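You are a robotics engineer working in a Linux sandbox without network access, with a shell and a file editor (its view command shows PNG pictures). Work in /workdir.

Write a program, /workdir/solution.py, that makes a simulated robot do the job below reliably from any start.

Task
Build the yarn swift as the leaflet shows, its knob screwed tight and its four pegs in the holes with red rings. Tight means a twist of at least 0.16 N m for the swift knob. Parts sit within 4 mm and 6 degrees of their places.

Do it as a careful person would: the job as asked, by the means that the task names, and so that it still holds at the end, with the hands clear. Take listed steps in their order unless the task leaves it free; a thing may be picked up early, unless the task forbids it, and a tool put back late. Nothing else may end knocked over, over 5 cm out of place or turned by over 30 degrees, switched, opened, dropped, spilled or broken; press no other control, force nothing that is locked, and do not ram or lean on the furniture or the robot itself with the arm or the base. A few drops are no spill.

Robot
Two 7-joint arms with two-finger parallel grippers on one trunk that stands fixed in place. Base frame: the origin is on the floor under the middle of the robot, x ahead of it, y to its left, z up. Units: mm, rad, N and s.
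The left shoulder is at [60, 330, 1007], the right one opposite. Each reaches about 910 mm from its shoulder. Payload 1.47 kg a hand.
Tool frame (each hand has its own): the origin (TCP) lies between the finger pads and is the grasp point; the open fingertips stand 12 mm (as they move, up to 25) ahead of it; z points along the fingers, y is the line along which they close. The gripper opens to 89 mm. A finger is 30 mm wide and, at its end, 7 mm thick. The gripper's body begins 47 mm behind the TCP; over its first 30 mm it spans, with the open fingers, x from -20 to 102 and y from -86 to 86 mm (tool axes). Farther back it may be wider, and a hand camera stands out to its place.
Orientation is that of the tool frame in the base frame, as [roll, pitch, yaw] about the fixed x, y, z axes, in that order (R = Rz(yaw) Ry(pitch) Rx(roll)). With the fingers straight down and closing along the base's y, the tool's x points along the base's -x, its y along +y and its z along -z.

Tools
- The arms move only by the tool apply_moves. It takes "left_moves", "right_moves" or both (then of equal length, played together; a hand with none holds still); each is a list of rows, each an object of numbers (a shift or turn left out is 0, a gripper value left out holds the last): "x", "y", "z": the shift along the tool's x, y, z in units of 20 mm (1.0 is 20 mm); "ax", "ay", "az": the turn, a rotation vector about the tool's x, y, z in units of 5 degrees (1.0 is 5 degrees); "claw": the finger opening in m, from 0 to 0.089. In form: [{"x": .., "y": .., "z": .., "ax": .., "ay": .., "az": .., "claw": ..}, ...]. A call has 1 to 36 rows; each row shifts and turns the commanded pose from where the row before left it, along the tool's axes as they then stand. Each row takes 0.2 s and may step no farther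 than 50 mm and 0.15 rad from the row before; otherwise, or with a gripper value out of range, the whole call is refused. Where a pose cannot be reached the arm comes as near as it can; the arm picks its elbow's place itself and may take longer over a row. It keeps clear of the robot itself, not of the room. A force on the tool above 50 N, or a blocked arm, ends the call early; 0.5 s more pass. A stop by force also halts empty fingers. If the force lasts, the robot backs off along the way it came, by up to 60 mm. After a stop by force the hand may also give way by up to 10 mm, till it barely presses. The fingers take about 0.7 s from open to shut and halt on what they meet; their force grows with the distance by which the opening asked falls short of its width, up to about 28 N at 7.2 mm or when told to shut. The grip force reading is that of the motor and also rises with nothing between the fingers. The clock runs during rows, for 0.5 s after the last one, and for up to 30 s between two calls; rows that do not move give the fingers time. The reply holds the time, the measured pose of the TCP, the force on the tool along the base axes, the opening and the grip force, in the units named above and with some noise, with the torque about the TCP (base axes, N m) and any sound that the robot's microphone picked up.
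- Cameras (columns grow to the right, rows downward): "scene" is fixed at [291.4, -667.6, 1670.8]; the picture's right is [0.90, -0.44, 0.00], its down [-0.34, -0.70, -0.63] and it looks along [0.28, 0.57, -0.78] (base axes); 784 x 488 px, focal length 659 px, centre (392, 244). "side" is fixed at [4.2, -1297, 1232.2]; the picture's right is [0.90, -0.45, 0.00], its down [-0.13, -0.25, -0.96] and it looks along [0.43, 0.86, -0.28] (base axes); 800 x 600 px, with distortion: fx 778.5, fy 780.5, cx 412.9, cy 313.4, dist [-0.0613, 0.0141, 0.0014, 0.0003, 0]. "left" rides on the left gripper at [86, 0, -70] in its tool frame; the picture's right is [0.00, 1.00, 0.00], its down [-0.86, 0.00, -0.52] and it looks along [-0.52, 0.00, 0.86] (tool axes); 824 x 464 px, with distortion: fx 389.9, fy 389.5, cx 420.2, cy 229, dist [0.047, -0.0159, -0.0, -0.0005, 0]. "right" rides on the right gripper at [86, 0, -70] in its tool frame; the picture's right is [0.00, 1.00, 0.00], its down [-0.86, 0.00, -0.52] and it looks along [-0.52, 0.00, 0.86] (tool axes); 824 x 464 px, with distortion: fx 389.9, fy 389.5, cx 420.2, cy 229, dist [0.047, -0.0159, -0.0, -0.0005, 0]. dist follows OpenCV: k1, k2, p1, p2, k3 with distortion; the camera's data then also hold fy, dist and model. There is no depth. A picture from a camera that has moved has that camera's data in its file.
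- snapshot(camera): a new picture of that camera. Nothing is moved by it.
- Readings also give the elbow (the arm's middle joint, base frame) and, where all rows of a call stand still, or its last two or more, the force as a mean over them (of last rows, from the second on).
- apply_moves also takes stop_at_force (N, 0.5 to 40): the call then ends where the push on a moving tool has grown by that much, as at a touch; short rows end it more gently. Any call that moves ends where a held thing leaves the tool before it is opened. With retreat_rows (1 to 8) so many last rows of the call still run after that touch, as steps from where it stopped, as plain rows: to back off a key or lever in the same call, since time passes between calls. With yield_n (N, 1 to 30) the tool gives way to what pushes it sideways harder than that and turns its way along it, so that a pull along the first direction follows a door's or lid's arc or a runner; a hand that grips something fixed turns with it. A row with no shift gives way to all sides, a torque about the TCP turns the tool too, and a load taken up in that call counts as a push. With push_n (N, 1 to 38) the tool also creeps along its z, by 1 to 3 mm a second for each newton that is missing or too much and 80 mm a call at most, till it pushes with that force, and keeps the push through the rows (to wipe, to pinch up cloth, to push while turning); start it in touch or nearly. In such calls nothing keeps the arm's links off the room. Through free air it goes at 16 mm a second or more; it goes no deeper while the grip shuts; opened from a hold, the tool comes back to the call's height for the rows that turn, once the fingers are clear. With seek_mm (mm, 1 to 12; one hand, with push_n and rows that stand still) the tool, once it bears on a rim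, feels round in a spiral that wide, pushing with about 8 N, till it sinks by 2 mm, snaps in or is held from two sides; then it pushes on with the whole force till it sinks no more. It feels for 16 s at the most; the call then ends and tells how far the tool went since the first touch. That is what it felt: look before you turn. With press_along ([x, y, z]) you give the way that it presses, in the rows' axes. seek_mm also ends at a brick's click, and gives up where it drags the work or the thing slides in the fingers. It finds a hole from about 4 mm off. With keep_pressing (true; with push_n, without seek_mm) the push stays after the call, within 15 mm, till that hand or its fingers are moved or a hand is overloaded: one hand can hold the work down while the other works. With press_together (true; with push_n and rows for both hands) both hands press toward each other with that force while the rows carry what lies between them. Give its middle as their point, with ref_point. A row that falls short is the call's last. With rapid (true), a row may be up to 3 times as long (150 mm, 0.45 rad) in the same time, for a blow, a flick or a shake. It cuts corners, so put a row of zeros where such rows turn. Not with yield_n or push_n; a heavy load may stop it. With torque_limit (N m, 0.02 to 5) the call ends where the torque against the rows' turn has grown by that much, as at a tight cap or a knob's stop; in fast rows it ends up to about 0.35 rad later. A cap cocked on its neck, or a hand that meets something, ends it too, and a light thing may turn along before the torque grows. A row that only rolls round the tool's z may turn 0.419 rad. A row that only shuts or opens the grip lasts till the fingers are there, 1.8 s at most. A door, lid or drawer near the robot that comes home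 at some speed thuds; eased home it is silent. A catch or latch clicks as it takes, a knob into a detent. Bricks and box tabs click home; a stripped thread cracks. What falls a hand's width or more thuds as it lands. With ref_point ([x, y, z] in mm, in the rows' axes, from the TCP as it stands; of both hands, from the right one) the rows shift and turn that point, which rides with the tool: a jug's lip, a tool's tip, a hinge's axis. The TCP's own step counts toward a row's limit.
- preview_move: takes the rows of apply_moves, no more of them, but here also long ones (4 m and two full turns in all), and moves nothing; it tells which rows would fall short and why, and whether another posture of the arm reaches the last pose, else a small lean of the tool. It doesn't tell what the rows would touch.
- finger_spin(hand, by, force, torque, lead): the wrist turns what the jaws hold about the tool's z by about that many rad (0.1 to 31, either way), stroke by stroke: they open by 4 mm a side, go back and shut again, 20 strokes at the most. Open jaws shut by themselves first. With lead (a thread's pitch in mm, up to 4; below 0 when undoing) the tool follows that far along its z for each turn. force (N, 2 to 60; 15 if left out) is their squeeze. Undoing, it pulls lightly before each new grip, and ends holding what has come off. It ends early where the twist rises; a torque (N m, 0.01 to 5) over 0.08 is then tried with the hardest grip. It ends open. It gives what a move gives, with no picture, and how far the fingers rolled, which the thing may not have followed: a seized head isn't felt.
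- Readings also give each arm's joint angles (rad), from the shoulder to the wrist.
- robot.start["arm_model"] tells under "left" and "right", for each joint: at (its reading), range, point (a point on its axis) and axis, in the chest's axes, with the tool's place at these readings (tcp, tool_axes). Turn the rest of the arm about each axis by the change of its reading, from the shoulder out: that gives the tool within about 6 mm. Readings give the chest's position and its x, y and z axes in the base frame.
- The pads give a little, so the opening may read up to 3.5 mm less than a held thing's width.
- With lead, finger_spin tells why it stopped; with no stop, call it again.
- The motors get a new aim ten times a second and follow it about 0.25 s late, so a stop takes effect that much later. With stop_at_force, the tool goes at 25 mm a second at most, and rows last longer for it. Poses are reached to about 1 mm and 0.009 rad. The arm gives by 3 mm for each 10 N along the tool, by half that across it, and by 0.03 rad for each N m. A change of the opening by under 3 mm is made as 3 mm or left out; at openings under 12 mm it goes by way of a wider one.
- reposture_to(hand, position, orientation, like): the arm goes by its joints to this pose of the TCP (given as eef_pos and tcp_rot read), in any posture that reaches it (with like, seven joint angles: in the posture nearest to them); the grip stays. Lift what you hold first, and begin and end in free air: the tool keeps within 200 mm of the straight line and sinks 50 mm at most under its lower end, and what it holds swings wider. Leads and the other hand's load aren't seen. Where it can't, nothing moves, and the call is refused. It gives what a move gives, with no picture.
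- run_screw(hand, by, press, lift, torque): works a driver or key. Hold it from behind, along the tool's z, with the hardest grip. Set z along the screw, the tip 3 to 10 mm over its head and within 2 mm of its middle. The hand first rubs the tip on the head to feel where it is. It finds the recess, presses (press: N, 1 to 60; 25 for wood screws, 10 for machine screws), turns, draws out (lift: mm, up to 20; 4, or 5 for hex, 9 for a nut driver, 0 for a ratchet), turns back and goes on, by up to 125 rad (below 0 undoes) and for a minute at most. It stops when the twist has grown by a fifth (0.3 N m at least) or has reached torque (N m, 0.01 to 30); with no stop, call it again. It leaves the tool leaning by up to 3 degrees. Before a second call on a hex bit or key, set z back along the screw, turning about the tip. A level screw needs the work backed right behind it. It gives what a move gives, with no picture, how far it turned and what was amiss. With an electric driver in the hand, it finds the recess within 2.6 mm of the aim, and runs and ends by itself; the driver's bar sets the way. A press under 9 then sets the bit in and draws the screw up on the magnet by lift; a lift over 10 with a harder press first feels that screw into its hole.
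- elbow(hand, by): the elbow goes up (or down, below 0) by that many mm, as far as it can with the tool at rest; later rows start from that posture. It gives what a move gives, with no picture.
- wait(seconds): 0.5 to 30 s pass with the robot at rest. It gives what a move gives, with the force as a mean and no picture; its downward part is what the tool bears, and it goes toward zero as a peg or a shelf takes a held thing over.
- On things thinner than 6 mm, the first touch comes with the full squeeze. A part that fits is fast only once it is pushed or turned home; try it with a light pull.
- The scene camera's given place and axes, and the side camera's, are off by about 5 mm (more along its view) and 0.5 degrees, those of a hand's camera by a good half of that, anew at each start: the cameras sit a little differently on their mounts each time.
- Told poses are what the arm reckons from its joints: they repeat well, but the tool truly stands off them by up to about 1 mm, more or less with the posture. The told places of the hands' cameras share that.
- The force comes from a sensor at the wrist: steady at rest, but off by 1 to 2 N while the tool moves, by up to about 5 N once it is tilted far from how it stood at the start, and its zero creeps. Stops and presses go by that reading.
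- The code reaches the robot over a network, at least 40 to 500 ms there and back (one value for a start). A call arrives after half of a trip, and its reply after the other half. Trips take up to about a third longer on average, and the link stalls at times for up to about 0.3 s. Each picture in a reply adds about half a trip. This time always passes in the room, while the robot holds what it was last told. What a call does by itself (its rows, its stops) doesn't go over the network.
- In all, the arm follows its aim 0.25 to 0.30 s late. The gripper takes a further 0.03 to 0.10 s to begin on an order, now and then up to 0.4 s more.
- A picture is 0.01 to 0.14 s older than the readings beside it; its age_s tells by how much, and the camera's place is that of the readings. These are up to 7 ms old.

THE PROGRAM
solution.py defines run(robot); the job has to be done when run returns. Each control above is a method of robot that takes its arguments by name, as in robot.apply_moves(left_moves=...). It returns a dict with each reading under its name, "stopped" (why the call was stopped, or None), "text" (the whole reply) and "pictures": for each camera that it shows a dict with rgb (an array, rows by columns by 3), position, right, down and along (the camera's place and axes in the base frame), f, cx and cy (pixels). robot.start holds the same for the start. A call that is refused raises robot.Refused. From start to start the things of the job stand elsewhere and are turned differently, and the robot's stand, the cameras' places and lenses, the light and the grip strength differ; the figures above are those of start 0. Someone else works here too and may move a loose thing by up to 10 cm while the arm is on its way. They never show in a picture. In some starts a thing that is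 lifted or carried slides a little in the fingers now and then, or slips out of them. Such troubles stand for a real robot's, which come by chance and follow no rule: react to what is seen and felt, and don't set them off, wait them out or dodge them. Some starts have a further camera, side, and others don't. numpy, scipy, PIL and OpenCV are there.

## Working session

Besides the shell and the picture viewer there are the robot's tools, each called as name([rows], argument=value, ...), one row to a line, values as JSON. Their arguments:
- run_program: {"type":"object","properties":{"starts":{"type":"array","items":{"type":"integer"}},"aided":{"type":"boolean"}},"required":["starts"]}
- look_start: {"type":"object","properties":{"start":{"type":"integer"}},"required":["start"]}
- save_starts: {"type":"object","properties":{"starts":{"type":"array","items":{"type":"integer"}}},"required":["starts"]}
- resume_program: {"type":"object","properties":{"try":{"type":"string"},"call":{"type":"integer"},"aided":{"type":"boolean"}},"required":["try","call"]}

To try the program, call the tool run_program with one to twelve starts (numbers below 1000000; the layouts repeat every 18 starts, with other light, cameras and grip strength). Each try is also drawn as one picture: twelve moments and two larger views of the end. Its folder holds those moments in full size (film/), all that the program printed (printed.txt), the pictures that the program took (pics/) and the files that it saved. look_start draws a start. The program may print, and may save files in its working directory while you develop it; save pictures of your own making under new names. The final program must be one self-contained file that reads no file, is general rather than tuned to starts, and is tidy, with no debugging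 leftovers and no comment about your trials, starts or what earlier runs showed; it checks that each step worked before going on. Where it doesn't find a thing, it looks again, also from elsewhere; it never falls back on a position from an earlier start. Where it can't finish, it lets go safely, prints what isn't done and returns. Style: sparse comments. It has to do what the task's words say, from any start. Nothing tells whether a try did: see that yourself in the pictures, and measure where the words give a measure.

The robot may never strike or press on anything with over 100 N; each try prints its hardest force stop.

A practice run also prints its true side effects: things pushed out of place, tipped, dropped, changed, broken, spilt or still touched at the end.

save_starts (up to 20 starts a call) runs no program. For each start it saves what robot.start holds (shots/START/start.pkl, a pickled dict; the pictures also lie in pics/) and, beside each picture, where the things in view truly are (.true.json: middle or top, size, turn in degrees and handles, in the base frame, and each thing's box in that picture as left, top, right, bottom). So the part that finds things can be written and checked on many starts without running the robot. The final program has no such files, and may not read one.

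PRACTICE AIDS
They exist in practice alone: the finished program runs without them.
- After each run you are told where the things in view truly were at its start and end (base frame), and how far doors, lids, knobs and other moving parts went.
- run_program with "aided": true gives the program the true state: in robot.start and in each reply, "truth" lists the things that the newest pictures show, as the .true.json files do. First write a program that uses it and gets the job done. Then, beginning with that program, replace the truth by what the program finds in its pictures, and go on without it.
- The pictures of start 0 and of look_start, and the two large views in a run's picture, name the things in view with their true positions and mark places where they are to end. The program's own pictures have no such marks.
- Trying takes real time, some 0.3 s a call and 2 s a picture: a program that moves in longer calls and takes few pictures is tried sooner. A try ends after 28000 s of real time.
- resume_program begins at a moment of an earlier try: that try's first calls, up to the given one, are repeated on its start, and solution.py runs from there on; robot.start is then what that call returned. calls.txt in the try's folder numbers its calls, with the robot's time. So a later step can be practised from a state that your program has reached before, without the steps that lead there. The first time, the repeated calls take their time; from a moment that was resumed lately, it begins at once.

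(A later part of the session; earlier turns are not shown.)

run_program(starts=[11,7,8,15], aided=true)

```text
start 11: the program ran to its end; ended at 946 s after 578 calls; force stops 0; side effects: swift knob on the floor; picture: runs/042_start11/film.png
truly, at the start (base frame, mm): swift base middle [548.0, -60.0, 758.0], turned -87.0 degrees; bearing ring middle [583.0, 198.0, 728.0], turned -33.0 degrees; lower swift arm middle [661.0, 18.0, 730.0], turned 89.0 degrees; upper swift arm middle [554.0, -301.0, 730.0], turned -169.0 degrees; swift peg middle [470.0, 90.0, 783.0], turned -74.0 degrees; swift peg middle [532.0, 108.0, 783.0], turned -74.0 degrees; swift peg middle [547.0, -205.0, 783.0], turned -91.0 degrees; swift peg middle [611.0, -206.0, 783.0], turned -91.0 degrees; swift knob middle [389.0, 59.0, 729.0], turned 27.0 degrees; peg block middle [501.0, 99.0, 732.0], turned -74.0 degrees; peg block middle [579.0, -205.0, 732.0], turned -91.0 degrees; braiding stand leg middle [630.0, -471.0, 821.0], turned -90.0 degrees
truly, at the end (base frame, mm): swift base middle [548.0, -60.0, 758.0], turned -87.0 degrees; bearing ring middle [548.0, -60.0, 758.0], turned -61.0 degrees; lower swift arm middle [548.0, -60.0, 776.0], turned 155.0 degrees; upper swift arm middle [548.0, -60.0, 776.0], turned -115.0 degrees; swift peg middle [470.0, 90.0, 783.0], turned -74.0 degrees; swift peg middle [532.0, 108.0, 783.0], turned -74.0 degrees; swift peg middle [547.0, -205.0, 783.0], turned -91.0 degrees; swift peg middle [611.0, -206.0, 783.0], turned -91.0 degrees; swift knob middle [1022.0, 728.0, 15.0], turned -111.0 degrees; braiding stand top middle [480.0, -505.0, 743.0], turned -90.0 degrees; braiding stand leg middle [630.0, -471.0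, 821.0], turned -90.0 degrees; braiding stand leg middle [630.0, -539.0, 821.0], turned -90.0 degrees; rest block middle [480.0, -505.0, 727.0], turned -90.0 degrees; braiding stand leg middle [690.0, -471.0, 821.0], turned -90.0 degrees; braiding stand leg middle [690.0, -539.0, 821.0], turned -90.0 degrees; large counterweight middle [415.0, -680.0, 726.0], turned -90.0 degrees
DROP bearing ring left [573.5 119.3 882.9  -5.   -0.    0. ]
Setback: dropped on purpose.
  truth [('bearing ring', [600.0, 132.0, 728.0], -41.0, 0)] found [('bearing ring', [600.0, 131.0, 730.0], 0, 0)]
DROP bearing ring left [595.1 102.5 803.2 -10.  -10.    0. ]
Setback: dropped on purpose.
  truth [('bearing ring', [592.0, 104.0, 728.0], -42.0, 0)] found [('bearing ring', [592.0, 103.0, 730.0], 0, 0)]
DROP knob left [416.2  37.9 835.7 -39.2   0.   -0. ]
Setback: dropped on purpose.
  truth [('swift knob', [415.0, 39.0, 729.0], 33.0, 0)] found [('knob', [416.0, 39.0, 731.0], 0, 0)]
Setback: the fingers do not close squarely on the knob.
  truth [('swift knob', [405.0, 115.0, 729.0], 34.0, 0)] found [('knob', [406.0, 114.0, 731.0], 0, 0)]
DROP knob right [524.4 -31.6 853.5  45.9   0.   -0. ]
Setback: dropped on purpose.
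  truth [('swift knob', [1022.0, 728.0, 15.0], -111.0, 90)] found []
Setback: no knob is seen lying about.
  truth [('swift knob', [1022.0, 728.0, 15.0], -111.0, 90)] found []
Setback: no knob is seen lying about.
  truth [('swift knob', [1022.0, 728.0, 15.0], -111.0, 90)] found []
Setback: no knob is seen lying about.
Not done: knob not on, peg not on, peg not on, peg not on, peg not on, knob not tight

start 7: the program ran to its end; ended at 733 s after 433 calls; force stops 0; side effects: none; picture: runs/042_start7/film.png
truly, at the start (base frame, mm): swift base middle [595.0, -78.0, 758.0], turned 178.0 degrees; bearing ring middle [488.0, 63.0, 728.0], turned 74.0 degrees; lower swift arm middle [554.0, 146.0, 730.0], turned -1.0 degrees; upper swift arm middle [415.0, -145.0, 730.0], turned -96.0 degrees; swift peg middle [591.0, 80.0, 783.0], turned -103.0 degrees; swift peg middle [653.0, 66.0, 783.0], turned -103.0 degrees; swift peg middle [615.0, -263.0, 783.0], turned -84.0 degrees; swift peg middle [679.0, -256.0, 783.0], turned -84.0 degrees; swift knob middle [596.0, -191.0, 729.0], turned 147.0 degrees; peg block middle [647.0, -260.0, 732.0], turned -84.0 degrees; braiding stand leg middle [630.0, -521.0, 821.0], turned -90.0 degrees
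truly, at the end (base frame, mm): swift base middle [595.0, -78.0, 758.0], turned 178.0 degrees; bearing ring middle [595.0, -78.0, 758.0], turned -42.0 degrees; lower swift arm middle [595.0, -78.0, 776.0], turned -50.0 degrees; upper swift arm middle [595.0, -78.0, 776.0], turned -140.0 degrees; swift peg middle [591.0, 80.0, 783.0], turned -103.0 degrees; swift peg middle [653.0, 66.0, 783.0], turned -103.0 degrees; swift peg middle [615.0, -263.0, 783.0], turned -84.0 degrees; swift peg middle [679.0, -256.0, 783.0], turned -84.0 degrees; swift knob middle [607.0, -216.0, 729.0], turned -110.0 degrees; braiding stand top middle [480.0, -555.0, 743.0], turned -90.0 degrees; braiding stand leg middle [630.0, -521.0, 821.0], turned -90.0 degrees; rest block middle [480.0, -555.0, 727.0], turned -90.0 degrees; braiding stand leg middle [630.0, -589.0, 821.0], turned -90.0 degrees; braiding stand leg middle [690.0, -521.0, 821.0], turned -90.0 degrees; braiding stand leg middle [690.0, -589.0, 821.0], turned -90.0 degrees; large counterweight middle [415.0, -730.0, 726.0], turned -90.0 degrees
DROP bearing ring right [541.8  -7.9 815.2  50.   -0.   -0. ]
Setback: dropped on purpose.
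  truth [('bearing ring', [514.0, 25.0, 728.0], 56.0, 0)] found [('bearing ring', [514.0, 24.0, 729.0], 0, 0)]
DROP bearing ring left [534.4  -1.5 796.4 -25.   -0.    0. ]
Setback: dropped on purpose.
  truth [('bearing ring', [541.0, -1.0, 728.0], 48.0, 0)] found [('bearing ring', [542.0, -2.0, 729.0], 0, 0)]
DROP knob right [ 596.4 -145.4  839.8   36.1    0.     0. ]
Setback: dropped on purpose.
  truth [('swift knob', [607.0, -216.0, 729.0], -110.0, 180)] found [('knob/2', [607.0, -217.0, 730.0], 0, 0)]
Setback: the knob is not between the fingers.
  truth [('swift knob', [607.0, -216.0, 729.0], -110.0, 180)] found [('knob/2', [607.0, -217.0, 730.0], 0, 0)]
Setback: the knob is not between the fingers.
  truth [('swift knob', [607.0, -216.0, 729.0], -110.0, 180)] found [('knob/2', [607.0, -217.0, 730.0], 0, 0)]
Setback: the knob is not between the fingers.
  truth [('swift knob', [607.0, -216.0, 729.0], -110.0, 180)] found [('knob/2', [607.0, -217.0, 730.0], 0, 0)]
Setback: the knob is not between the fingers.
  truth [('swift knob', [607.0, -216.0, 729.0], -110.0, 180)] found [('knob/2', [607.0, -217.0, 730.0], 0, 0)]
Setback: the knob is not between the fingers.
Not done: knob not on, peg not on, peg not on, peg not on, peg not on, knob not tight

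start 8: the program ran to its end; ended at 764 s after 462 calls; force stops 0; side effects: none; picture: runs/042_start8/film.png
truly, at the start (base frame, mm): swift base middle [427.0, 6.0, 758.0], turned 179.0 degrees; bearing ring middle [453.0, -135.0, 728.0], turned -89.0 degrees; lower swift arm middle [598.0, 152.0, 730.0], turned 0.0 degrees; upper swift arm middle [524.0, -347.0, 730.0], turned 157.0 degrees; swift peg middle [563.0, -66.0, 783.0], turned -58.0 degrees; swift peg middle [617.0, -32.0, 783.0], turned -58.0 degrees; swift peg middle [458.0, -200.0, 783.0], turned -88.0 degrees; swift peg middle [522.0, -198.0, 783.0], turned -88.0 degrees; swift knob middle [639.0, -169.0, 729.0], turned -37.0 degrees; peg block middle [490.0, -199.0, 732.0], turned -88.0 degrees; braiding stand leg middle [630.0, -521.0, 821.0], turned -90.0 degrees; braiding stand leg middle [690.0, -521.0, 821.0], turned -90.0 degrees; braiding stand top middle [480.0, -555.0, 743.0], turned -90.0 degrees; peg block middle [590.0, -49.0, 732.0], turned -58.0 degrees; braiding stand leg middle [630.0, -589.0, 821.0], turned -90.0 degrees; rest block middle [480.0, -555.0, 727.0], turned -90.0 degrees
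truly, at the end (base frame, mm): swift base middle [425.0, 4.0, 758.0], turned 179.0 degrees; bearing ring middle [425.0, 4.0, 758.0], turned -146.0 degrees; lower swift arm middle [424.0, 4.0, 776.0], turned -57.0 degrees; upper swift arm middle [424.0, 4.0, 776.0], turned -148.0 degrees; swift peg middle [563.0, -66.0, 783.0], turned -58.0 degrees; swift peg middle [617.0, -32.0, 783.0], turned -58.0 degrees; swift peg middle [458.0, -200.0, 783.0], turned -88.0 degrees; swift peg middle [522.0, -198.0, 783.0], turned -88.0 degrees; swift knob middle [488.0, -123.0, 729.0], turned 3.0 degrees; braiding stand top middle [480.0, -555.0, 743.0], turned -90.0 degrees; braiding stand leg middle [630.0, -521.0, 821.0], turned -90.0 degrees; rest block middle [480.0, -555.0, 727.0], turned -90.0 degrees; braiding stand leg middle [630.0, -589.0, 821.0], turned -90.0 degrees; braiding stand leg middle [690.0, -521.0, 821.0], turned -90.0 degrees; braiding stand leg middle [690.0, -589.0, 821.0], turned -90.0 degrees; large counterweight middle [415.0, -730.0, 726.0], turned -90.0 degrees
DROP bearing ring right [440.8 -63.1 841.   65.  -10.    0. ]
Setback: dropped on purpose.
  truth [('bearing ring', [443.0, -133.0, 728.0], 138.0, 180)] found [('bearing ring', [443.0, -132.0, 729.0], 0, 0)]
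DROP bearing ring right [ 440.5 -113.1  797.8  126.7  -10.     0. ]
Setback: dropped on purpose.
  truth [('bearing ring', [439.0, -116.0, 728.0], 124.0, 180)] found [('bearing ring', [440.0, -115.0, 729.0], 0, 0)]
DROP knob right [ 638.7 -170.   778.7   20.     0.     0. ]
Setback: dropped on purpose.
  truth [('swift knob', [630.0, -150.0, 729.0], -43.0, 0)] found [('knob', [631.0, -149.0, 730.0], 0, 0)]
Setback: the knob is not between the fingers.
  truth [('swift knob', [548.0, -136.0, 729.0], -43.0, 0)] found [('knob', [549.0, -135.0, 730.0], 0, 0)]
DROP knob left [499.2 -78.8 855.1 -44.9   0.    0. ]
Setback: dropped on purpose.
  truth [('swift knob', [488.0, -123.0, 729.0], 3.0, 180)] found [('knob/1', [619.0, -507.0, 736.0], 175, 0)]
Setback: the knob or its seat is out of reach.
  truth [('swift knob', [488.0, -123.0, 729.0], 3.0, 180)] found [('knob/1', [619.0, -507.0, 736.0], 175, 0)]
Setback: the knob or its seat is out of reach.
  truth [('swift knob', [488.0, -123.0, 729.0], 3.0, 180)] found [('knob/1', [619.0, -506.0, 736.0], 176, 0)]
Setback: the knob or its seat is out of reach.
Not done: knob not on, peg not on, peg not on, peg not on, peg not on, knob not tight

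start 15: the program ran to its end; ended at 1127 s after 493 calls; force stops 0; side effects: none; picture: runs/042_start15/film.png
truly, at the start (base frame, mm): swift base middle [554.0, -72.0, 758.0], turned 10.0 degrees; bearing ring middle [437.0, -267.0, 728.0], turned 168.0 degrees; lower swift arm middle [561.0, 207.0, 730.0], turned -4.0 degrees; upper swift arm middle [569.0, -357.0, 730.0], turned -169.0 degrees; swift peg middle [631.0, 93.0, 783.0], turned -80.0 degrees; swift peg middle [694.0, 104.0, 783.0], turned -80.0 degrees; swift peg middle [536.0, -241.0, 783.0], turned -76.0 degrees; swift peg middle [599.0, -226.0, 783.0], turned -76.0 degrees; swift knob middle [401.0, 17.0, 729.0], turned 53.0 degrees; peg block middle [663.0, 99.0, 732.0], turned -80.0 degrees; peg block middle [568.0, -233.0, 732.0], turned -76.0 degrees; braiding stand leg middle [630.0, -471.0, 821.0], turned -90.0 degrees
truly, at the end (base frame, mm): swift base middle [554.0, -72.0, 758.0], turned 10.0 degrees; bearing ring middle [554.0, -72.0, 758.0], turned -125.0 degrees; lower swift arm middle [554.0, -73.0, 776.0], turned -48.0 degrees; upper swift arm middle [554.0, -72.0, 776.0], turned -138.0 degrees; swift peg middle [631.0, 93.0, 783.0], turned -80.0 degrees; swift peg middle [694.0, 104.0, 783.0], turned -80.0 degrees; swift peg middle [536.0, -241.0, 783.0], turned -76.0 degrees; swift peg middle [599.0, -226.0, 783.0], turned -76.0 degrees; swift knob middle [554.0, -72.0, 796.0], turned -84.0 degrees; peg block middle [568.0, -233.0, 732.0], turned -76.0 degrees; peg block middle [663.0, 99.0, 732.0], turned -80.0 degrees; braiding stand top middle [480.0, -505.0, 743.0], turned -90.0 degrees; braiding stand leg middle [630.0, -471.0, 821.0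], turned -90.0 degrees; braiding stand leg middle [630.0, -539.0, 821.0], turned -90.0 degrees; rest block middle [480.0, -505.0, 727.0], turned -90.0 degrees; leaflet middle [856.0, -181.0, 853.0], turned -91.0 degrees
DROP bearing ring right [ 447.9 -248.8  807.3  -33.6   -0.     0. ]
Setback: dropped on purpose.
  truth [('bearing ring', [453.0, -243.0, 728.0], 175.0, 0)] found [('bearing ring', [454.0, -243.0, 728.0], 0, 0)]
DROP bearing ring left [ 523.3 -123.7  841.   -67.7   -0.    -0. ]
Setback: dropped on purpose.
  truth [('bearing ring', [468.0, -218.0, 728.0], 55.0, 180)] found [('bearing ring', [468.0, -217.0, 728.0], 0, 0), ('knob/2', [400.0, 20.0, 729.0], 0, 0)]
Setback: the knob is not between the fingers.
  truth [('bearing ring', [554.0, -72.0, 758.0], -125.0, 180)] found []
DROP knob right [426.5   2.7 832.5  38.7  -0.    0. ]
Setback: dropped on purpose.
  truth [('swift knob', [427.0, 2.0, 729.0], 59.0, 0)] found [('knob', [428.0, 4.0, 729.0], 0, 0)]
DROP knob left [ 469.9  -21.7  831.8 -106.     0.     0. ]
Setback: dropped on purpose.
  truth [('swift knob', [349.0, -126.0, 729.0], 174.0, 180)] found [('knob/2', [349.0, -126.0, 729.0], 0, 0)]
Setback: the knob had to be turned over.
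  truth [('swift knob', [397.0, 16.0, 736.0], -38.0, 90)] found [('knob/1', [398.0, 18.0, 735.0], 50, 0)]
Setback: the knob had to be turned over.
  truth [('swift knob', [399.0, 12.0, 729.0], -60.0, 0)] found [('knob', [400.0, 13.0, 729.0], 0, 0)]
enough
```

```bash
cd /workdir && wc -l src/*.py && cat src/a_base.py src/b_view.py
```

```text
  104 src/a_base.py
  120 src/b_view.py
  176 src/c_fit.py
  163 src/d_search.py
  167 src/e_hand.py
  205 src/f_bench.py
  372 src/g_job.py
 1307 total
"""Builds the yarn swift: bearing ring, lower arm, upper arm, knob, then four pegs in the red-ringed holes."""
import collections
import copy
import itertools

import cv2
import numpy as np
from scipy import ndimage
from scipy.optimize import least_squares, linear_sum_assignment
from scipy.spatial import ConvexHull
from scipy.spatial.transform import Rotation

# Sizes of the parts in mm. The swift's arms are called bars here, to tell them from the robot's.
BASE_R, BASE_H, SHOULDER_H, STUD_H, RING_H = 71.9, 30.0, 67.0, 76.0, 16.0
BAR_HALF, BAR_R, BAR_H, NOTCH_R, NOTCH_H = 165.0, 14.0, 20.0, 14.5, 10.0
HOLE_R, MARK_R, GREEN, RED, BLUE = 5.4, 11.5, 85.0, 117.0, 149.0
TENON_H, BLOCK_H = 14.0, 24.0
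UP = np.array([0.0, 0.0, 1.0])


class Trouble(Exception):
    """A step went wrong; it may be tried again."""


def way(angle):
    angle = np.radians(angle)
    return np.stack([np.cos(angle), np.sin(angle), np.zeros_like(angle)], -1)


def bearing(v):
    return np.degrees(np.arctan2(v[..., 1], v[..., 0]))


def wrap(angle, period=360.0):
    return (angle + period / 2) % period - period / 2


def apart(a, b):
    return np.hypot(a[..., 0] - b[..., 0], a[..., 1] - b[..., 1])


def unit(v):
    return v / np.linalg.norm(v, axis=-1, keepdims=True)


def at(p, z):
    return np.array([p[0], p[1], z], float)


def ramp(x, low, high):
    return np.clip((x - low) / (high - low), 0, 1)


def facing(heading, tilt=0.0, lean=0.0):
    """Tool axes: fingers down and the camera on the side of heading; tilt swings the fingers that way, lean to the left."""
    return Rotation.from_euler('ZYX', np.stack(np.broadcast_arrays(heading, -tilt, 180 + lean), -1), degrees=True).as_matrix()


def raised(poses, by):
    return poses + np.r_[0, 0, by, 0, 0, 0]


def fingertips(opening):
    """How far the fingertips stand ahead of the TCP."""
    return np.sqrt(55 ** 2 - (opening / 2 - 9) ** 2) - 30


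class Frame:
    """A place and three axes."""

    def __init__(self, origin, axes=None):
        self.origin = np.array(origin, float)
        self.axes = np.eye(3) if axes is None else axes

    @classmethod
    def level(cls, origin, yaw=0.0):
        return cls(origin, Rotation.from_euler('z', yaw, degrees=True).as_matrix())

    @classmethod
    def posed(cls, pose):
        return cls(pose[:3], facing(*pose[3:]))

    def out(self, points):
        return self.origin + np.asarray(points, float) @ self.axes.T

    def into(self, points):
        return (points - self.origin) @ self.axes

    def carry(self, frame):
        return Frame(self.out(frame.origin), self.axes @ frame.axes)

    def lifted(self, by):
        return Frame(self.out(UP * by), self.axes)

    def relative(self, frame):
        return Frame(self.into(frame.origin), self.axes.T @ frame.axes)

    @property
    def inverse(self):
        return self.relative(Frame(np.zeros(3)))

    @property
    def yaw(self):
        return bearing(self.axes[:, 0])
class Camera:
    """What is learnt about a hand's camera: how it sits on its mount, and how the table's colour looks to it."""

    def __init__(self):
        self.mount = np.zeros(6)
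        self.table = None


class View:
    """A hand's picture as warmth, greenness and lightness, each relative to the table."""

    def __init__(self, picture, camera):
        self.camera = camera
        self.told = np.array(picture['position'], float), np.array([picture[k] for k in ('right', 'down', 'along')], float)
        self.lens = np.array([[picture['f'], 0, picture['cx']], [0, picture.get('fy', picture['f']), picture['cy']], [0, 0, 1.0]])
        self.dist = np.array(picture.get('dist', [0] * 5), float)
        self.set_mount(camera.mount)
        r, g, b = cv2.split(np.log(cv2.GaussianBlur(np.asarray(picture['rgb'], np.float32), (0, 0), 0.7) + 6))
        colour = np.dstack([r - b, g - (r + b) / 2, (r + g + b) / 3])
        self.clear = np.ones(r.shape, np.float32)
        self.warm, self.green, self.light = cv2.split(colour - self.table_colour(colour))

    def set_mount(self, mount):
        place, axes = self.told
        self.place = place + mount[:3] @ axes
        self.axes = Rotation.from_rotvec(mount[3:], degrees=True).as_matrix() @ axes

    def table_colour(self, colour):
        """The table is the greenest large area; its colour is followed from picture to picture."""
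        px = cv2.blur(colour, (7, 7))[::4, ::4].reshape(-1, 3)
        if self.camera.table is None:
            self.camera.table = np.median(px[px[:, 1] > np.percentile(px[:, 1], 70)], 0)
        for _ in range(3):
            off = px - self.camera.table
            green = px[(np.abs(off[:, 0]) < 0.15) & (off[:, 1] > -0.022) & (off[:, 1] < 0.045)]
            if len(green) > 1500:
                self.camera.table = np.median(green, 0)
        return self.camera.table

    def behind(self, bodies):
        """The same view with these convex bodies masked out."""
        view = copy.copy(self)
        view.clear = self.clear.copy()
        for body in bodies:
            ahead = body[(body - self.place) @ self.axes[2] > 15]
            if len(ahead):
                cv2.fillConvexPoly(view.clear, cv2.convexHull(self.project(ahead).round().astype(np.int32)), 0.0)
        return view

    def unmasked(self):
        view = copy.copy(self)
        view.clear = np.ones_like(self.clear)
        return view

    def project(self, points):
        p = (points - self.place) @ self.axes.T
        x, y = (np.clip(p[..., k] / np.maximum(p[..., 2], 1e-3), -9, 9) for k in (0, 1))
        k1, k2, p1, p2, k3 = self.dist
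        r2 = np.minimum(x * x + y * y, 2.0)
        k = 1 + r2 * (k1 + r2 * (k2 + r2 * k3))
        u = x * k + 2 * p1 * x * y + p2 * (r2 + 2 * x * x)
        v = y * k + 2 * p2 * x * y + p1 * (r2 + 2 * y * y)
        return np.stack([u, v], -1) * np.diag(self.lens)[:2] + self.lens[:2, 2]

    def rays(self, pixels):
        flat = cv2.undistortPoints(np.array(pixels, float).reshape(-1, 1, 2), self.lens, self.dist)[:, 0]
        return unit(np.c_[flat, np.ones(len(flat))] @ self.axes)

    def on_level(self, rays, z):
        return self.place + rays * (z - self.place[2]) / rays[..., 2:]

    def grain(self, points):
        """The size of a pixel at these points."""
        return np.linalg.norm(points - self.place, axis=-1) / self.lens[0, 0]

    def sample(self, points, *images):
        """Each image at these points, and last whether the point is in clear view."""
        uv = self.project(points).astype(np.float32)
        grid = uv.reshape(-1, uv.shape[-2], 2)
        return [cv2.remap(image, grid, None, cv2.INTER_LINEAR).reshape(uv.shape[:-1]) for image in (*images, self.clear)]

    def edges(self, image, points, outward, reach):
        """Rays to where the image falls most steeply going outward near each point; which have such a fall; which are in view."""
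        pixel = self.grain(points)[:, None]
        extent = reach / np.median(pixel) + 2
        steps = np.arange(-extent, extent + 0.1, 0.5)
        values, clear = self.sample(points[:, None] + (steps * pixel)[..., None] * outward[:, None], image)
        fall = -7 * ndimage.gaussian_filter1d(values, 1.5, axis=1, order=1, mode='nearest')
        fall[ndimage.minimum_filter1d(clear, 9, axis=1) < 0.99] = 0
        rows, k = np.arange(len(points)), 3 + np.argmax(fall[:, 3:-3], 1)
        before, peak, after = fall[rows, k - 1], fall[rows, k], fall[rows, k + 1]
        good = (peak > 0.2) & (peak >= before) & (peak >= after) & (before * after > 0)
        shift = steps[k] + (before - after) / np.minimum(before - 2 * peak + after, -1e-9) / 4
        return unit(points + np.where(good, shift, 0)[:, None] * pixel * outward - self.place), good, clear.min(1) > 0.99

    def mix(self, warm, green, light):
        return warm * self.warm + green * self.green + light * self.light

    def walnut(self):
        return ramp(self.warm, 0.14, 0.28) * ramp(0.1 * self.warm - self.green, 0.11, 0.15)

    def beech(self):
        return ramp(self.warm, 0.3, 0.42) * ramp(0.1 * self.warm - self.green, 0.15, 0.11)

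    def grey(self):
        return ramp(np.abs(self.warm - 0.03), 0.25, 0.15) * ramp(-self.green, 0.04, 0.08) * ramp(-self.green, 0.22, 0.17)

    def white(self):
        return self.grey() * ramp(self.light, -0.05, 0.2)

    def black(self):
        return self.grey() * ramp(self.light, 0.1, -0.1)

    def thing(self):
        return np.max([self.walnut(), self.beech(), self.grey()], 0)

    def bare(self):
        return ramp(np.abs(self.warm), 0.25, 0.15) * ramp(np.abs(self.green - 0.01), 0.075, 0.045)
```

```bash
cd /workdir && cat src/c_fit.py src/d_search.py
```

```text
# Mixes of warmth, greenness and lightness in which a material stands out from what lies round it.
WALNUT, BEECH, WHITE, BLACK, SHADE = (0.7, -3, -0.3), (1, -1, 0.4), (-1, -3, 1), (-1, -3, -1), (0, 0, -1)
PAINT = {GREEN: (-0.6, 2, 0), RED: (0, -2, 0), BLUE: (-0.7, 0, 0)}
# How freely a fit may shift (mm) and turn (degrees) a part, along and about its own axes.
FIXED = 1e-3
STANDING = (20, 20, FIXED, FIXED, FIXED, FIXED)
LYING = (20, 20, 0.1, FIXED, FIXED, 10)
NUDGED = (2, 2, 2, FIXED, FIXED, FIXED)
SEATED = (0.5, 0.5, 0.5, 0.3, 0.3, 1)
FREE = (20, 20, 20, 15, 10, 10)


def lathe(*profile):
    """Points on a round body, from its radii and heights."""
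    return np.vstack([radius * way(np.arange(0, 360, 10.0)) + UP * z for radius, z in profile])


def block(start, end, low, high):
    return np.array(list(itertools.product(np.linspace(start, end, 9), (-BAR_R, BAR_R), (low, high))))


# An outline is a colour, points, and at each point the outward and the tangent direction.
def rim(colour, radius, z, x=0.0, count=24):
    spokes = way(np.arange(count) * 360 / count)
    return colour, [x, 0, z] + radius * spokes, spokes, np.cross(UP, spokes)


def silhouette(colour, bodies, eye, count):
    """The outline of these convex bodies together, as seen from the eye."""
    edges, cones = [], []
    for body in bodies:
        hull = ConvexHull(np.vstack([eye, body]))
        touching = (hull.simplices == 0).any(1)
        edges.append(hull.points[np.sort(hull.simplices[touching])[:, 1:]])
        cones.append(hull.equations[touching])
    start, end = np.vstack(edges).transpose(1, 0, 2)
    spans = np.linalg.norm(np.cross(unit(start - eye), unit(end - eye)), axis=1)
    share, k = np.modf(np.interp(np.linspace(0, spans.sum(), 2 * count + 1)[1::2], np.r_[0, np.cumsum(spans)], np.arange(len(spans) + 1)))
    k = k.astype(int)
    points, outward = start[k] + share[:, None] * (end - start)[k], np.vstack(cones)[k, :3]
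    free = np.all([((points + outward) @ cone[:, :3].T + cone[:, 3]).max(1) > 0.5 for cone in cones], 0)
    return colour, points[free], outward[free], unit(end - start)[k[free]]


class Kind:
    """A sort of part: its convex bodies, the circles on its upper and under side, and how high it sits on the swift."""

    def __init__(self, name, colour, material, shown, marks=(), undermarks=(), seat=0.0, hidden=()):
        self.name, self.colour, self.material, self.seat = name, colour, material, seat
        self.shown, self.marks, self.undermarks, self.bodies = shown, marks, undermarks, [*hidden, *shown]
        self.points = np.vstack(self.bodies)
        self.length, self.width, self.height = np.ptp(self.points, axis=0)
        self.long = self.length > 2 * self.width
        self.upright, self.lay, self.turns = self, Frame(np.zeros(3)), np.arange(0.0, 360, 180 if self.long else 10)

    def shape(self, eye):
        def rise(mark):
            return unit(eye - mark[1].mean(0))[2]
        marks = [mark for mark in self.marks if rise(mark) > 0.3] + [mark for mark in self.undermarks if rise(mark) < -0.3]
        return [silhouette(self.colour, self.shown, eye, 20 + 60 * len(self.shown)), *marks]


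class Fallen(Kind):
    """A part that is turned over. Lay is the upright part's frame in this one's; it looks the same again after each period."""

    def __init__(self, kind, roll, pitch, period=360):
        axes = Rotation.from_euler('xy', [roll, pitch], degrees=True).as_matrix()
        points = kind.points @ axes.T
        lay = Frame(-at((points.min(0) + points.max(0)) / 2, points[:, 2].min()), axes)
        super().__init__(kind.name, kind.colour, kind.material, [lay.out(body) for body in kind.bodies])
        self.upright, self.lay, self.turns = kind, lay, np.arange(0.0, 360, period)

    def shape(self, eye):
        return [(colour, self.lay.out(points), outward @ self.lay.axes.T, tangent @ self.lay.axes.T)
                for colour, points, outward, tangent in self.upright.shape(self.lay.into(eye))]


class Part:
    def __init__(self, kind, frame):
        self.kind, self.frame = kind, frame

    @property
    def middle(self):
        return self.frame.out(UP * self.kind.height / 2)

    def bodies(self, grow=0.0):
        return [self.frame.out(body + grow * np.sign(np.round(body - body.mean(0), 3))) for body in self.kind.bodies]

    def on(self, frame):
        return Part(self.kind, frame.carry(self.frame))

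    def contains(self, point):
        half = np.array([self.kind.length, self.kind.width, self.kind.height]) / 2
        return np.all(np.abs((point - self.middle) @ self.frame.axes) < half - 2)


def bar(name, low, high):
    bodies = [block(-BAR_HALF, -NOTCH_R, 0, BAR_H), block(-NOTCH_R, NOTCH_R, low, high), block(NOTCH_R, BAR_HALF, 0, BAR_H)]
    paint = [rim(PAINT[r], MARK_R, BAR_H, side * r) for r in PAINT for side in (-1, 1)]
    return Kind(name, BEECH, View.beech, bodies, [rim(SHADE, HOLE_R, high), *paint], [rim(SHADE, HOLE_R, low)], BASE_H + RING_H)


BASE = Kind('base', WALNUT, None, [lathe((71.3, 3), (BASE_R, 16.5), (50, BASE_H)), lathe((5, BASE_H), (5, SHOULDER_H), (3, STUD_H))])
RING = Kind('bearing ring', WHITE, View.white, [lathe((20.5, 0), (21, 0.5), (21, 15.5), (20.5, RING_H))],
            *([rim(SHADE, 5.3, z), rim(WHITE, 20.8, z, count=48)] for z in (RING_H, 0.0)), BASE_H)
LOWER, UPPER = bar('lower arm', 0, NOTCH_H), bar('upper arm', NOTCH_H, BAR_H)
KNOB = Kind('knob', BLACK, View.black, [lathe((9, 0), (15, 5), (15, 18))], [rim(SHADE, 3, 18.0)], [rim(SHADE, 3, 0.0)], SHOULDER_H)
PEG = Kind('peg', WALNUT, View.walnut, [lathe((8, TENON_H), (8, 50), (8, 86), (6, 90)), lathe((6, 90), (9.5, 97), (9.5, 101), (5, 106))],
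           seat=LOWER.seat + BAR_H - TENON_H, hidden=[lathe((4.3, 0), (5, 1), (5, TENON_H))])
STEPS = (RING, LOWER, UPPER, KNOB, PEG, PEG, PEG, PEG)
LAYS = {kind: [kind, Fallen(kind, 90, 0), Fallen(kind, 180, 0)] for kind in (LOWER, UPPER)} | {
    RING: [RING, Fallen(RING, 0, 60), Fallen(RING, 0, 90, 180)], KNOB: [KNOB, Fallen(KNOB, 0, 90), Fallen(KNOB, 0, 180, 10)], PEG: [Fallen(PEG, 0, 90)]}


def fit(views, shape, frame, slack, reach):
    """Moves a frame till the outlines lie on edges in the views. Also gives how many points were met, and how many were in view."""
    stiffness = np.diag(1 / np.r_[slack[:3], np.radians(slack[3:])] ** 2)
    moved, met, visible = np.zeros(6), 0, 0
    for span in (reach, reach / 2, 1.0, 1.0):
        rows, visible = [], 0
        for view in views:
            for colour, points, outward, tangent in shape(frame.into(view.place)):
                world = frame.out(points)
                if len(points) and view.sample(world)[0].any():
                    rays, good, clear = view.edges(view.mix(*colour), world, outward @ frame.axes.T, span)
                    normals = unit(np.cross(rays, tangent @ frame.axes.T))
                    rows.append(np.c_[points, normals, normals @ view.place, 0.1 + 0.4 * view.grain(world)][good])
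                    visible += np.sum(clear | good)
        rows = np.vstack(rows + [np.zeros((0, 8))])
        if len(rows) < 8:
            return frame, 0, visible
        points, normals, level, grain = rows[:, :3], rows[:, 3:6], rows[:, 6], rows[:, 7]
        for tolerance in np.geomspace(span + 0.1, 0.1, 6):
            miss = np.sum(frame.out(points) * normals, 1) - level
            weight = 1 / (grain ** 2 + (miss * grain / (grain + tolerance)) ** 2)
            slope = np.c_[normals @ frame.axes, np.cross(points, normals @ frame.axes)]
            step = -np.linalg.solve(slope.T * weight @ slope + stiffness, slope.T * weight @ miss + stiffness @ moved)
            moved += step
            frame = frame.carry(Frame(step[:3], Rotation.from_rotvec(step[3:]).as_matrix()))
        met = np.sum(np.abs(miss) < 2 * grain)
    return frame, met, visible


def agreement(views, shape, frame):
    """For each view, how many points of the outlines lie on edges, and how many are in view."""
    return [fit([view], shape, frame, NUDGED, 2)[1:] for view in views]


def matches(views, guesses, slack=None, reach=8.0, least=0.5, overall=0.0):
    """The parts near these guesses, the best first. Some view must show the least share of the outlines, and all together the overall share."""
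    found = []
    for guess in guesses:
        kind = guess.kind
        frame, met, visible = fit(views, kind.shape, guess.frame, slack or (STANDING if len(kind.turns) > 2 else LYING), reach)
        if met >= overall * visible and frame.axes[2] @ guess.frame.axes[2] > 0.9:
            if any(shown > least * (count + 15) for shown, count in agreement(views, kind.shape, frame)):
                found.append((met - 0.3 * visible, Part(kind, frame)))
    return [part for _, part in sorted(found, key=lambda match: -match[0])]


def locate(views, kind, guesses, slack=None, reach=8.0, least=0.5):
    """The frame of the best match, if there is one."""
    return next((part.frame for part in matches(views, [Part(kind, guess) for guess in guesses], slack, reach, least)), None)


def peg_shows(views, peg):
    """Whether the views show walnut along most of this peg's length."""
    axis = peg.frame.carry(peg.kind.lay).out(np.outer(np.linspace(25, 100, 16), UP))
    wood, seen = sum(np.sum(view.sample(axis, view.walnut() * view.clear), 1) for view in views)
    return wood > 0.7 * (seen + 1)


def stands_at(view, kind, frame):
    """Whether what is in view agrees with the part being just here. A bar that is shifted along itself differs only in its marks."""
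    shapes = (kind.shape, lambda eye: kind.shape(eye)[1:])
    return all(met > 0.35 * visible - 5 for shape in shapes for met, visible in agreement([view], shape, frame))
def blobs(mask):
    """Middle and radius, in pixels, of each roundish patch."""
    found = []
    for outline in cv2.findContours(mask.astype(np.uint8), cv2.RETR_EXTERNAL, cv2.CHAIN_APPROX_NONE)[0]:
        hull = cv2.convexHull(outline)
        if len(hull) > 5:
            middle, axes, _ = cv2.fitEllipse(hull)
            if min(axes) > max(7, 0.45 * max(axes)) and cv2.contourArea(hull) > 0.65 * axes[0] * axes[1]:
                found.append((np.array(middle), max(axes) / 2))
    return found


def bar_ends(view):
    """Where the green, red and blue ring of each bar end in view lie; their spacing tells how far off they are."""
    seen = view.clear > 0
    greens = blobs(seen & (view.mix(*PAINT[GREEN]) > 0.2))
    blues = blobs(seen & (view.warm < -0.2) & (view.green < -0.06) & (view.light > -0.7))
    ends = []
    for (red, size), (green, a), (blue, b) in itertools.product(blobs(seen & (view.green < -0.25)), greens, blues):
        gap = np.linalg.norm(blue - green)
        if 2.5 < gap / size < 7 and np.linalg.norm((green + blue) / 2 - red) < 0.12 * gap and max(a, b, size) < 1.6 * min(a, b, size):
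            rays = view.rays([green, red, blue])
            if rays[:, 2].max() < -0.4:
                slopes = rays / -rays[:, 2:]
                ends.append(view.place + slopes * (BLUE - GREEN) / apart(slopes[0], slopes[2]))
    return ends


def spot_bars(views, z):
    """The bars that lie level with their undersides at this height, the most often seen first."""
    top, groups = z + BAR_H, []
    for view in views:
        for end in bar_ends(view):
            if abs(end[1, 2] - top) < 0.07 * (view.place[2] - top):
                green, red, blue = view.on_level(end - view.place, top)
                axis = unit(blue - green)
                same = [g for g in groups if apart(g[0][0] - RED * g[0][1], red - RED * axis) < 20 and abs(g[0][1] @ axis) > 0.97]
                if not same:
                    groups.append([])
                (same or groups)[-1].append((red, axis))
    bars = []
    for group in sorted(groups, key=len, reverse=True):
        reds, axes = map(np.array, zip(*group))
        ahead = axes @ axes[0] > 0
        red = np.median(reds[ahead], 0)
        axis = unit(np.median(axes, 0) if ahead.all() else red - np.median(reds[~ahead], 0))
        bars.append(Frame.level(at(red - RED * axis, z), bearing(axis)))
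    return bars


def circle_ray(view, colour, radius, centre, reach, least):
    """The ray to the middle of a level circle that is expected about here, if enough of it is seen."""
    frame, met, _ = fit([view], lambda eye: [rim(colour, radius, 0.0, count=40)], Frame(centre), STANDING, reach)
    return unit(frame.origin - view.place) if met > 40 * least else None


def calibrate(views, bars):
    """Sets the cameras' mounts so that all views agree on the bars' rings. Gives the height at which the bars lie."""
    cameras = list(dict.fromkeys(view.camera for view in views))
    seen = []
    for view, (k, bar) in itertools.product(views, enumerate(bars)):
        rays = {x: circle_ray(view, PAINT[abs(x)], MARK_R, bar.out([x, 0, BAR_H]), 6, 0.75) for r in PAINT for x in (r, -r)}
        along = [x for x in rays if rays[x] is not None]
        if len(along) > 1:
            seen.append((view, k, np.array(along)[:, None], np.array([rays[x] for x in along]) @ view.axes.T))
    if not seen:
        raise Trouble('the coloured rings are not seen')
    n = 6 * len(cameras)

    def misses(q):
        mounts, poses = q[:n].reshape(-1, 6), q[n + 1:].reshape(-1, 3)
        out = [(mounts / [6, 6, 6, 1, 1, 1]).ravel()]
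        for view, k, along, rays in seen:
            view.set_mount(mounts[cameras.index(view.camera)])
            points = at(poses[k], q[n] + BAR_H) + along * way(poses[k, 2])
            out.append(np.cross(points - view.place, rays @ view.axes).ravel())
        return np.concatenate(out)
    q = np.concatenate([*(c.mount for c in cameras), bars[0].origin[2:], *([*b.origin[:2], b.yaw] for b in bars)])
    for scale in (3.0, 0.6):
        q = least_squares(misses, q, loss='cauchy', f_scale=scale, max_nfev=25).x
    for camera, mount in zip(cameras, q[:n].reshape(-1, 6)):
        camera.mount = mount
    for view in views:
        view.set_mount(view.camera.mount)
    return q[n]


class Grid:
    """A square raster on the table."""

    def __init__(self, low, high, step):
        self.low, self.step = np.array(low[:2], float), step
        x, y = (np.arange(low[k], high[k], step, dtype=np.float32) for k in (0, 1))
        self.points = np.dstack([*np.meshgrid(x, y, indexing='ij'), np.zeros((len(x), len(y)), np.float32)])

    def cells(self, points):
        return np.clip(np.round((points[..., :2] - self.low) / self.step), 0, np.array(self.points.shape[:2]) - 1).astype(np.int32)

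    def read(self, values, points):
        return values[tuple(np.moveaxis(self.cells(points), -1, 0))]

    def cover(self, body):
        mask = np.zeros(self.points.shape[:2], np.uint8)
        return cv2.fillConvexPoly(mask, cv2.convexHull(self.cells(body)[:, ::-1].copy()), 1) > 0

    def widen(self, values, radius):
        size = 2 * round(radius / self.step) + 1
        return cv2.dilate(values.astype(np.float32), cv2.getStructuringElement(cv2.MORPH_ELLIPSE, (size, size)))

    def mean(self, values, radius, hollow=0.0):
        """Mean over a disc or an annulus round each cell."""
        n = int(radius / self.step)
        r = np.hypot(*np.mgrid[-n:n + 1, -n:n + 1]) * self.step
        kernel = ((r <= radius) & (r >= hollow)).astype(np.float32)
        return cv2.filter2D(values.astype(np.float32), -1, kernel / kernel.sum())

    def consensus(self, views, colours, heights):
        """For each colour, how much of it the views see above each cell at these heights; last, how many views see there."""
        total = 0
        for view in views:
            images = [colour(view) * view.clear for colour in colours]
            seen = np.mean([view.sample(self.points + UP * z, *images) for z in heights], 0)
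            total = total + seen * ramp(-unit(self.points + UP * heights[0] - view.place)[..., 2], 0.45, 0.7)
        return [*(total[:-1] / np.maximum(total[-1], 0.3)), total[-1]]

    def stretches(self, views, kind, z):
        """The middle, heading and pitch of the stretch that is most like this long part in colour and size, by a random search."""
        layers = [self.consensus(views, (kind.material,), [z + height]) for height in np.arange(0, 120, 2 * self.step)]
        volume = ndimage.gaussian_filter(np.array([share * ramp(count, 0.5, 2) for share, count in layers]), (0.5, 1, 1))
        along, aside, beyond = np.linspace(-0.47, 0.47, 16) * kind.length, kind.width / 2 + 14, kind.length / 2 + 14
        probes = np.array([(x, y) for y in (0, -aside, aside) for x in along] + [(-beyond, 0), (beyond, 0)])
        weights = np.r_[np.full(16, 1 / 16), np.full(32, -0.7 / 32), -0.15, -0.15]
        random, seeds = np.random.default_rng(0), np.argwhere(volume > 0.7 * volume.max())
        if not len(seeds):
            return []
        layer, i, j = random.choice(seeds, 12000).T
        tries = np.c_[self.points[i, j] + np.outer(z + 2 * self.step * layer, UP), random.uniform([0, -20], [180, 20], (len(i), 2))]
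        for spread in (16, 10, 6, 4, 2, 0):
            points = tries[:, None, :3] + probes @ facing(tries[:, 3], tries[:, 4]).transpose(0, 2, 1)[:, :2]
            where = [(points[..., 2] - z) / (2 * self.step), *np.moveaxis(points[..., :2] - self.low, -1, 0) / self.step]
            best = tries[np.argsort(-ndimage.map_coordinates(volume, where, order=1) @ weights)[:100]]
            tries = np.repeat(best, 30, 0) + random.normal(0, spread, (3000, 5)) * [1, 1, 0.5, *[100 / kind.length] * 2]
            tries[:, 4] = tries[:, 4].clip(-40, 40)
        return [(best[0, :3], *best[0, 3:])]

    def peaks(self, score, least, spacing):
        top = (score > least) & (score == ndimage.maximum_filter(score, int(2 * spacing / self.step)))
        found = []
        for point in self.points[top][np.argsort(-score[top])].astype(float):
            if all(apart(point, other) > spacing for other in found):
                found.append(point)
        return found

    def discs(self, views, colour, radius, z):
        share, bare, count = self.consensus(views, (colour, View.bare), [z])
        around = self.mean(share + 0.3 * (1 - bare) * (count > 0.3), radius + 16, radius + 8)
        return self.peaks(self.mean(share, radius - 2, 0.4 * radius) - around, 0.35, radius)

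    def rods(self, views, colour, heights):
        share, count = self.consensus(views, (colour,), heights)
        return self.peaks((self.mean(share, 5) - self.mean(share, 26, 18)) * (count > 1.2), 0.4, 22)
```

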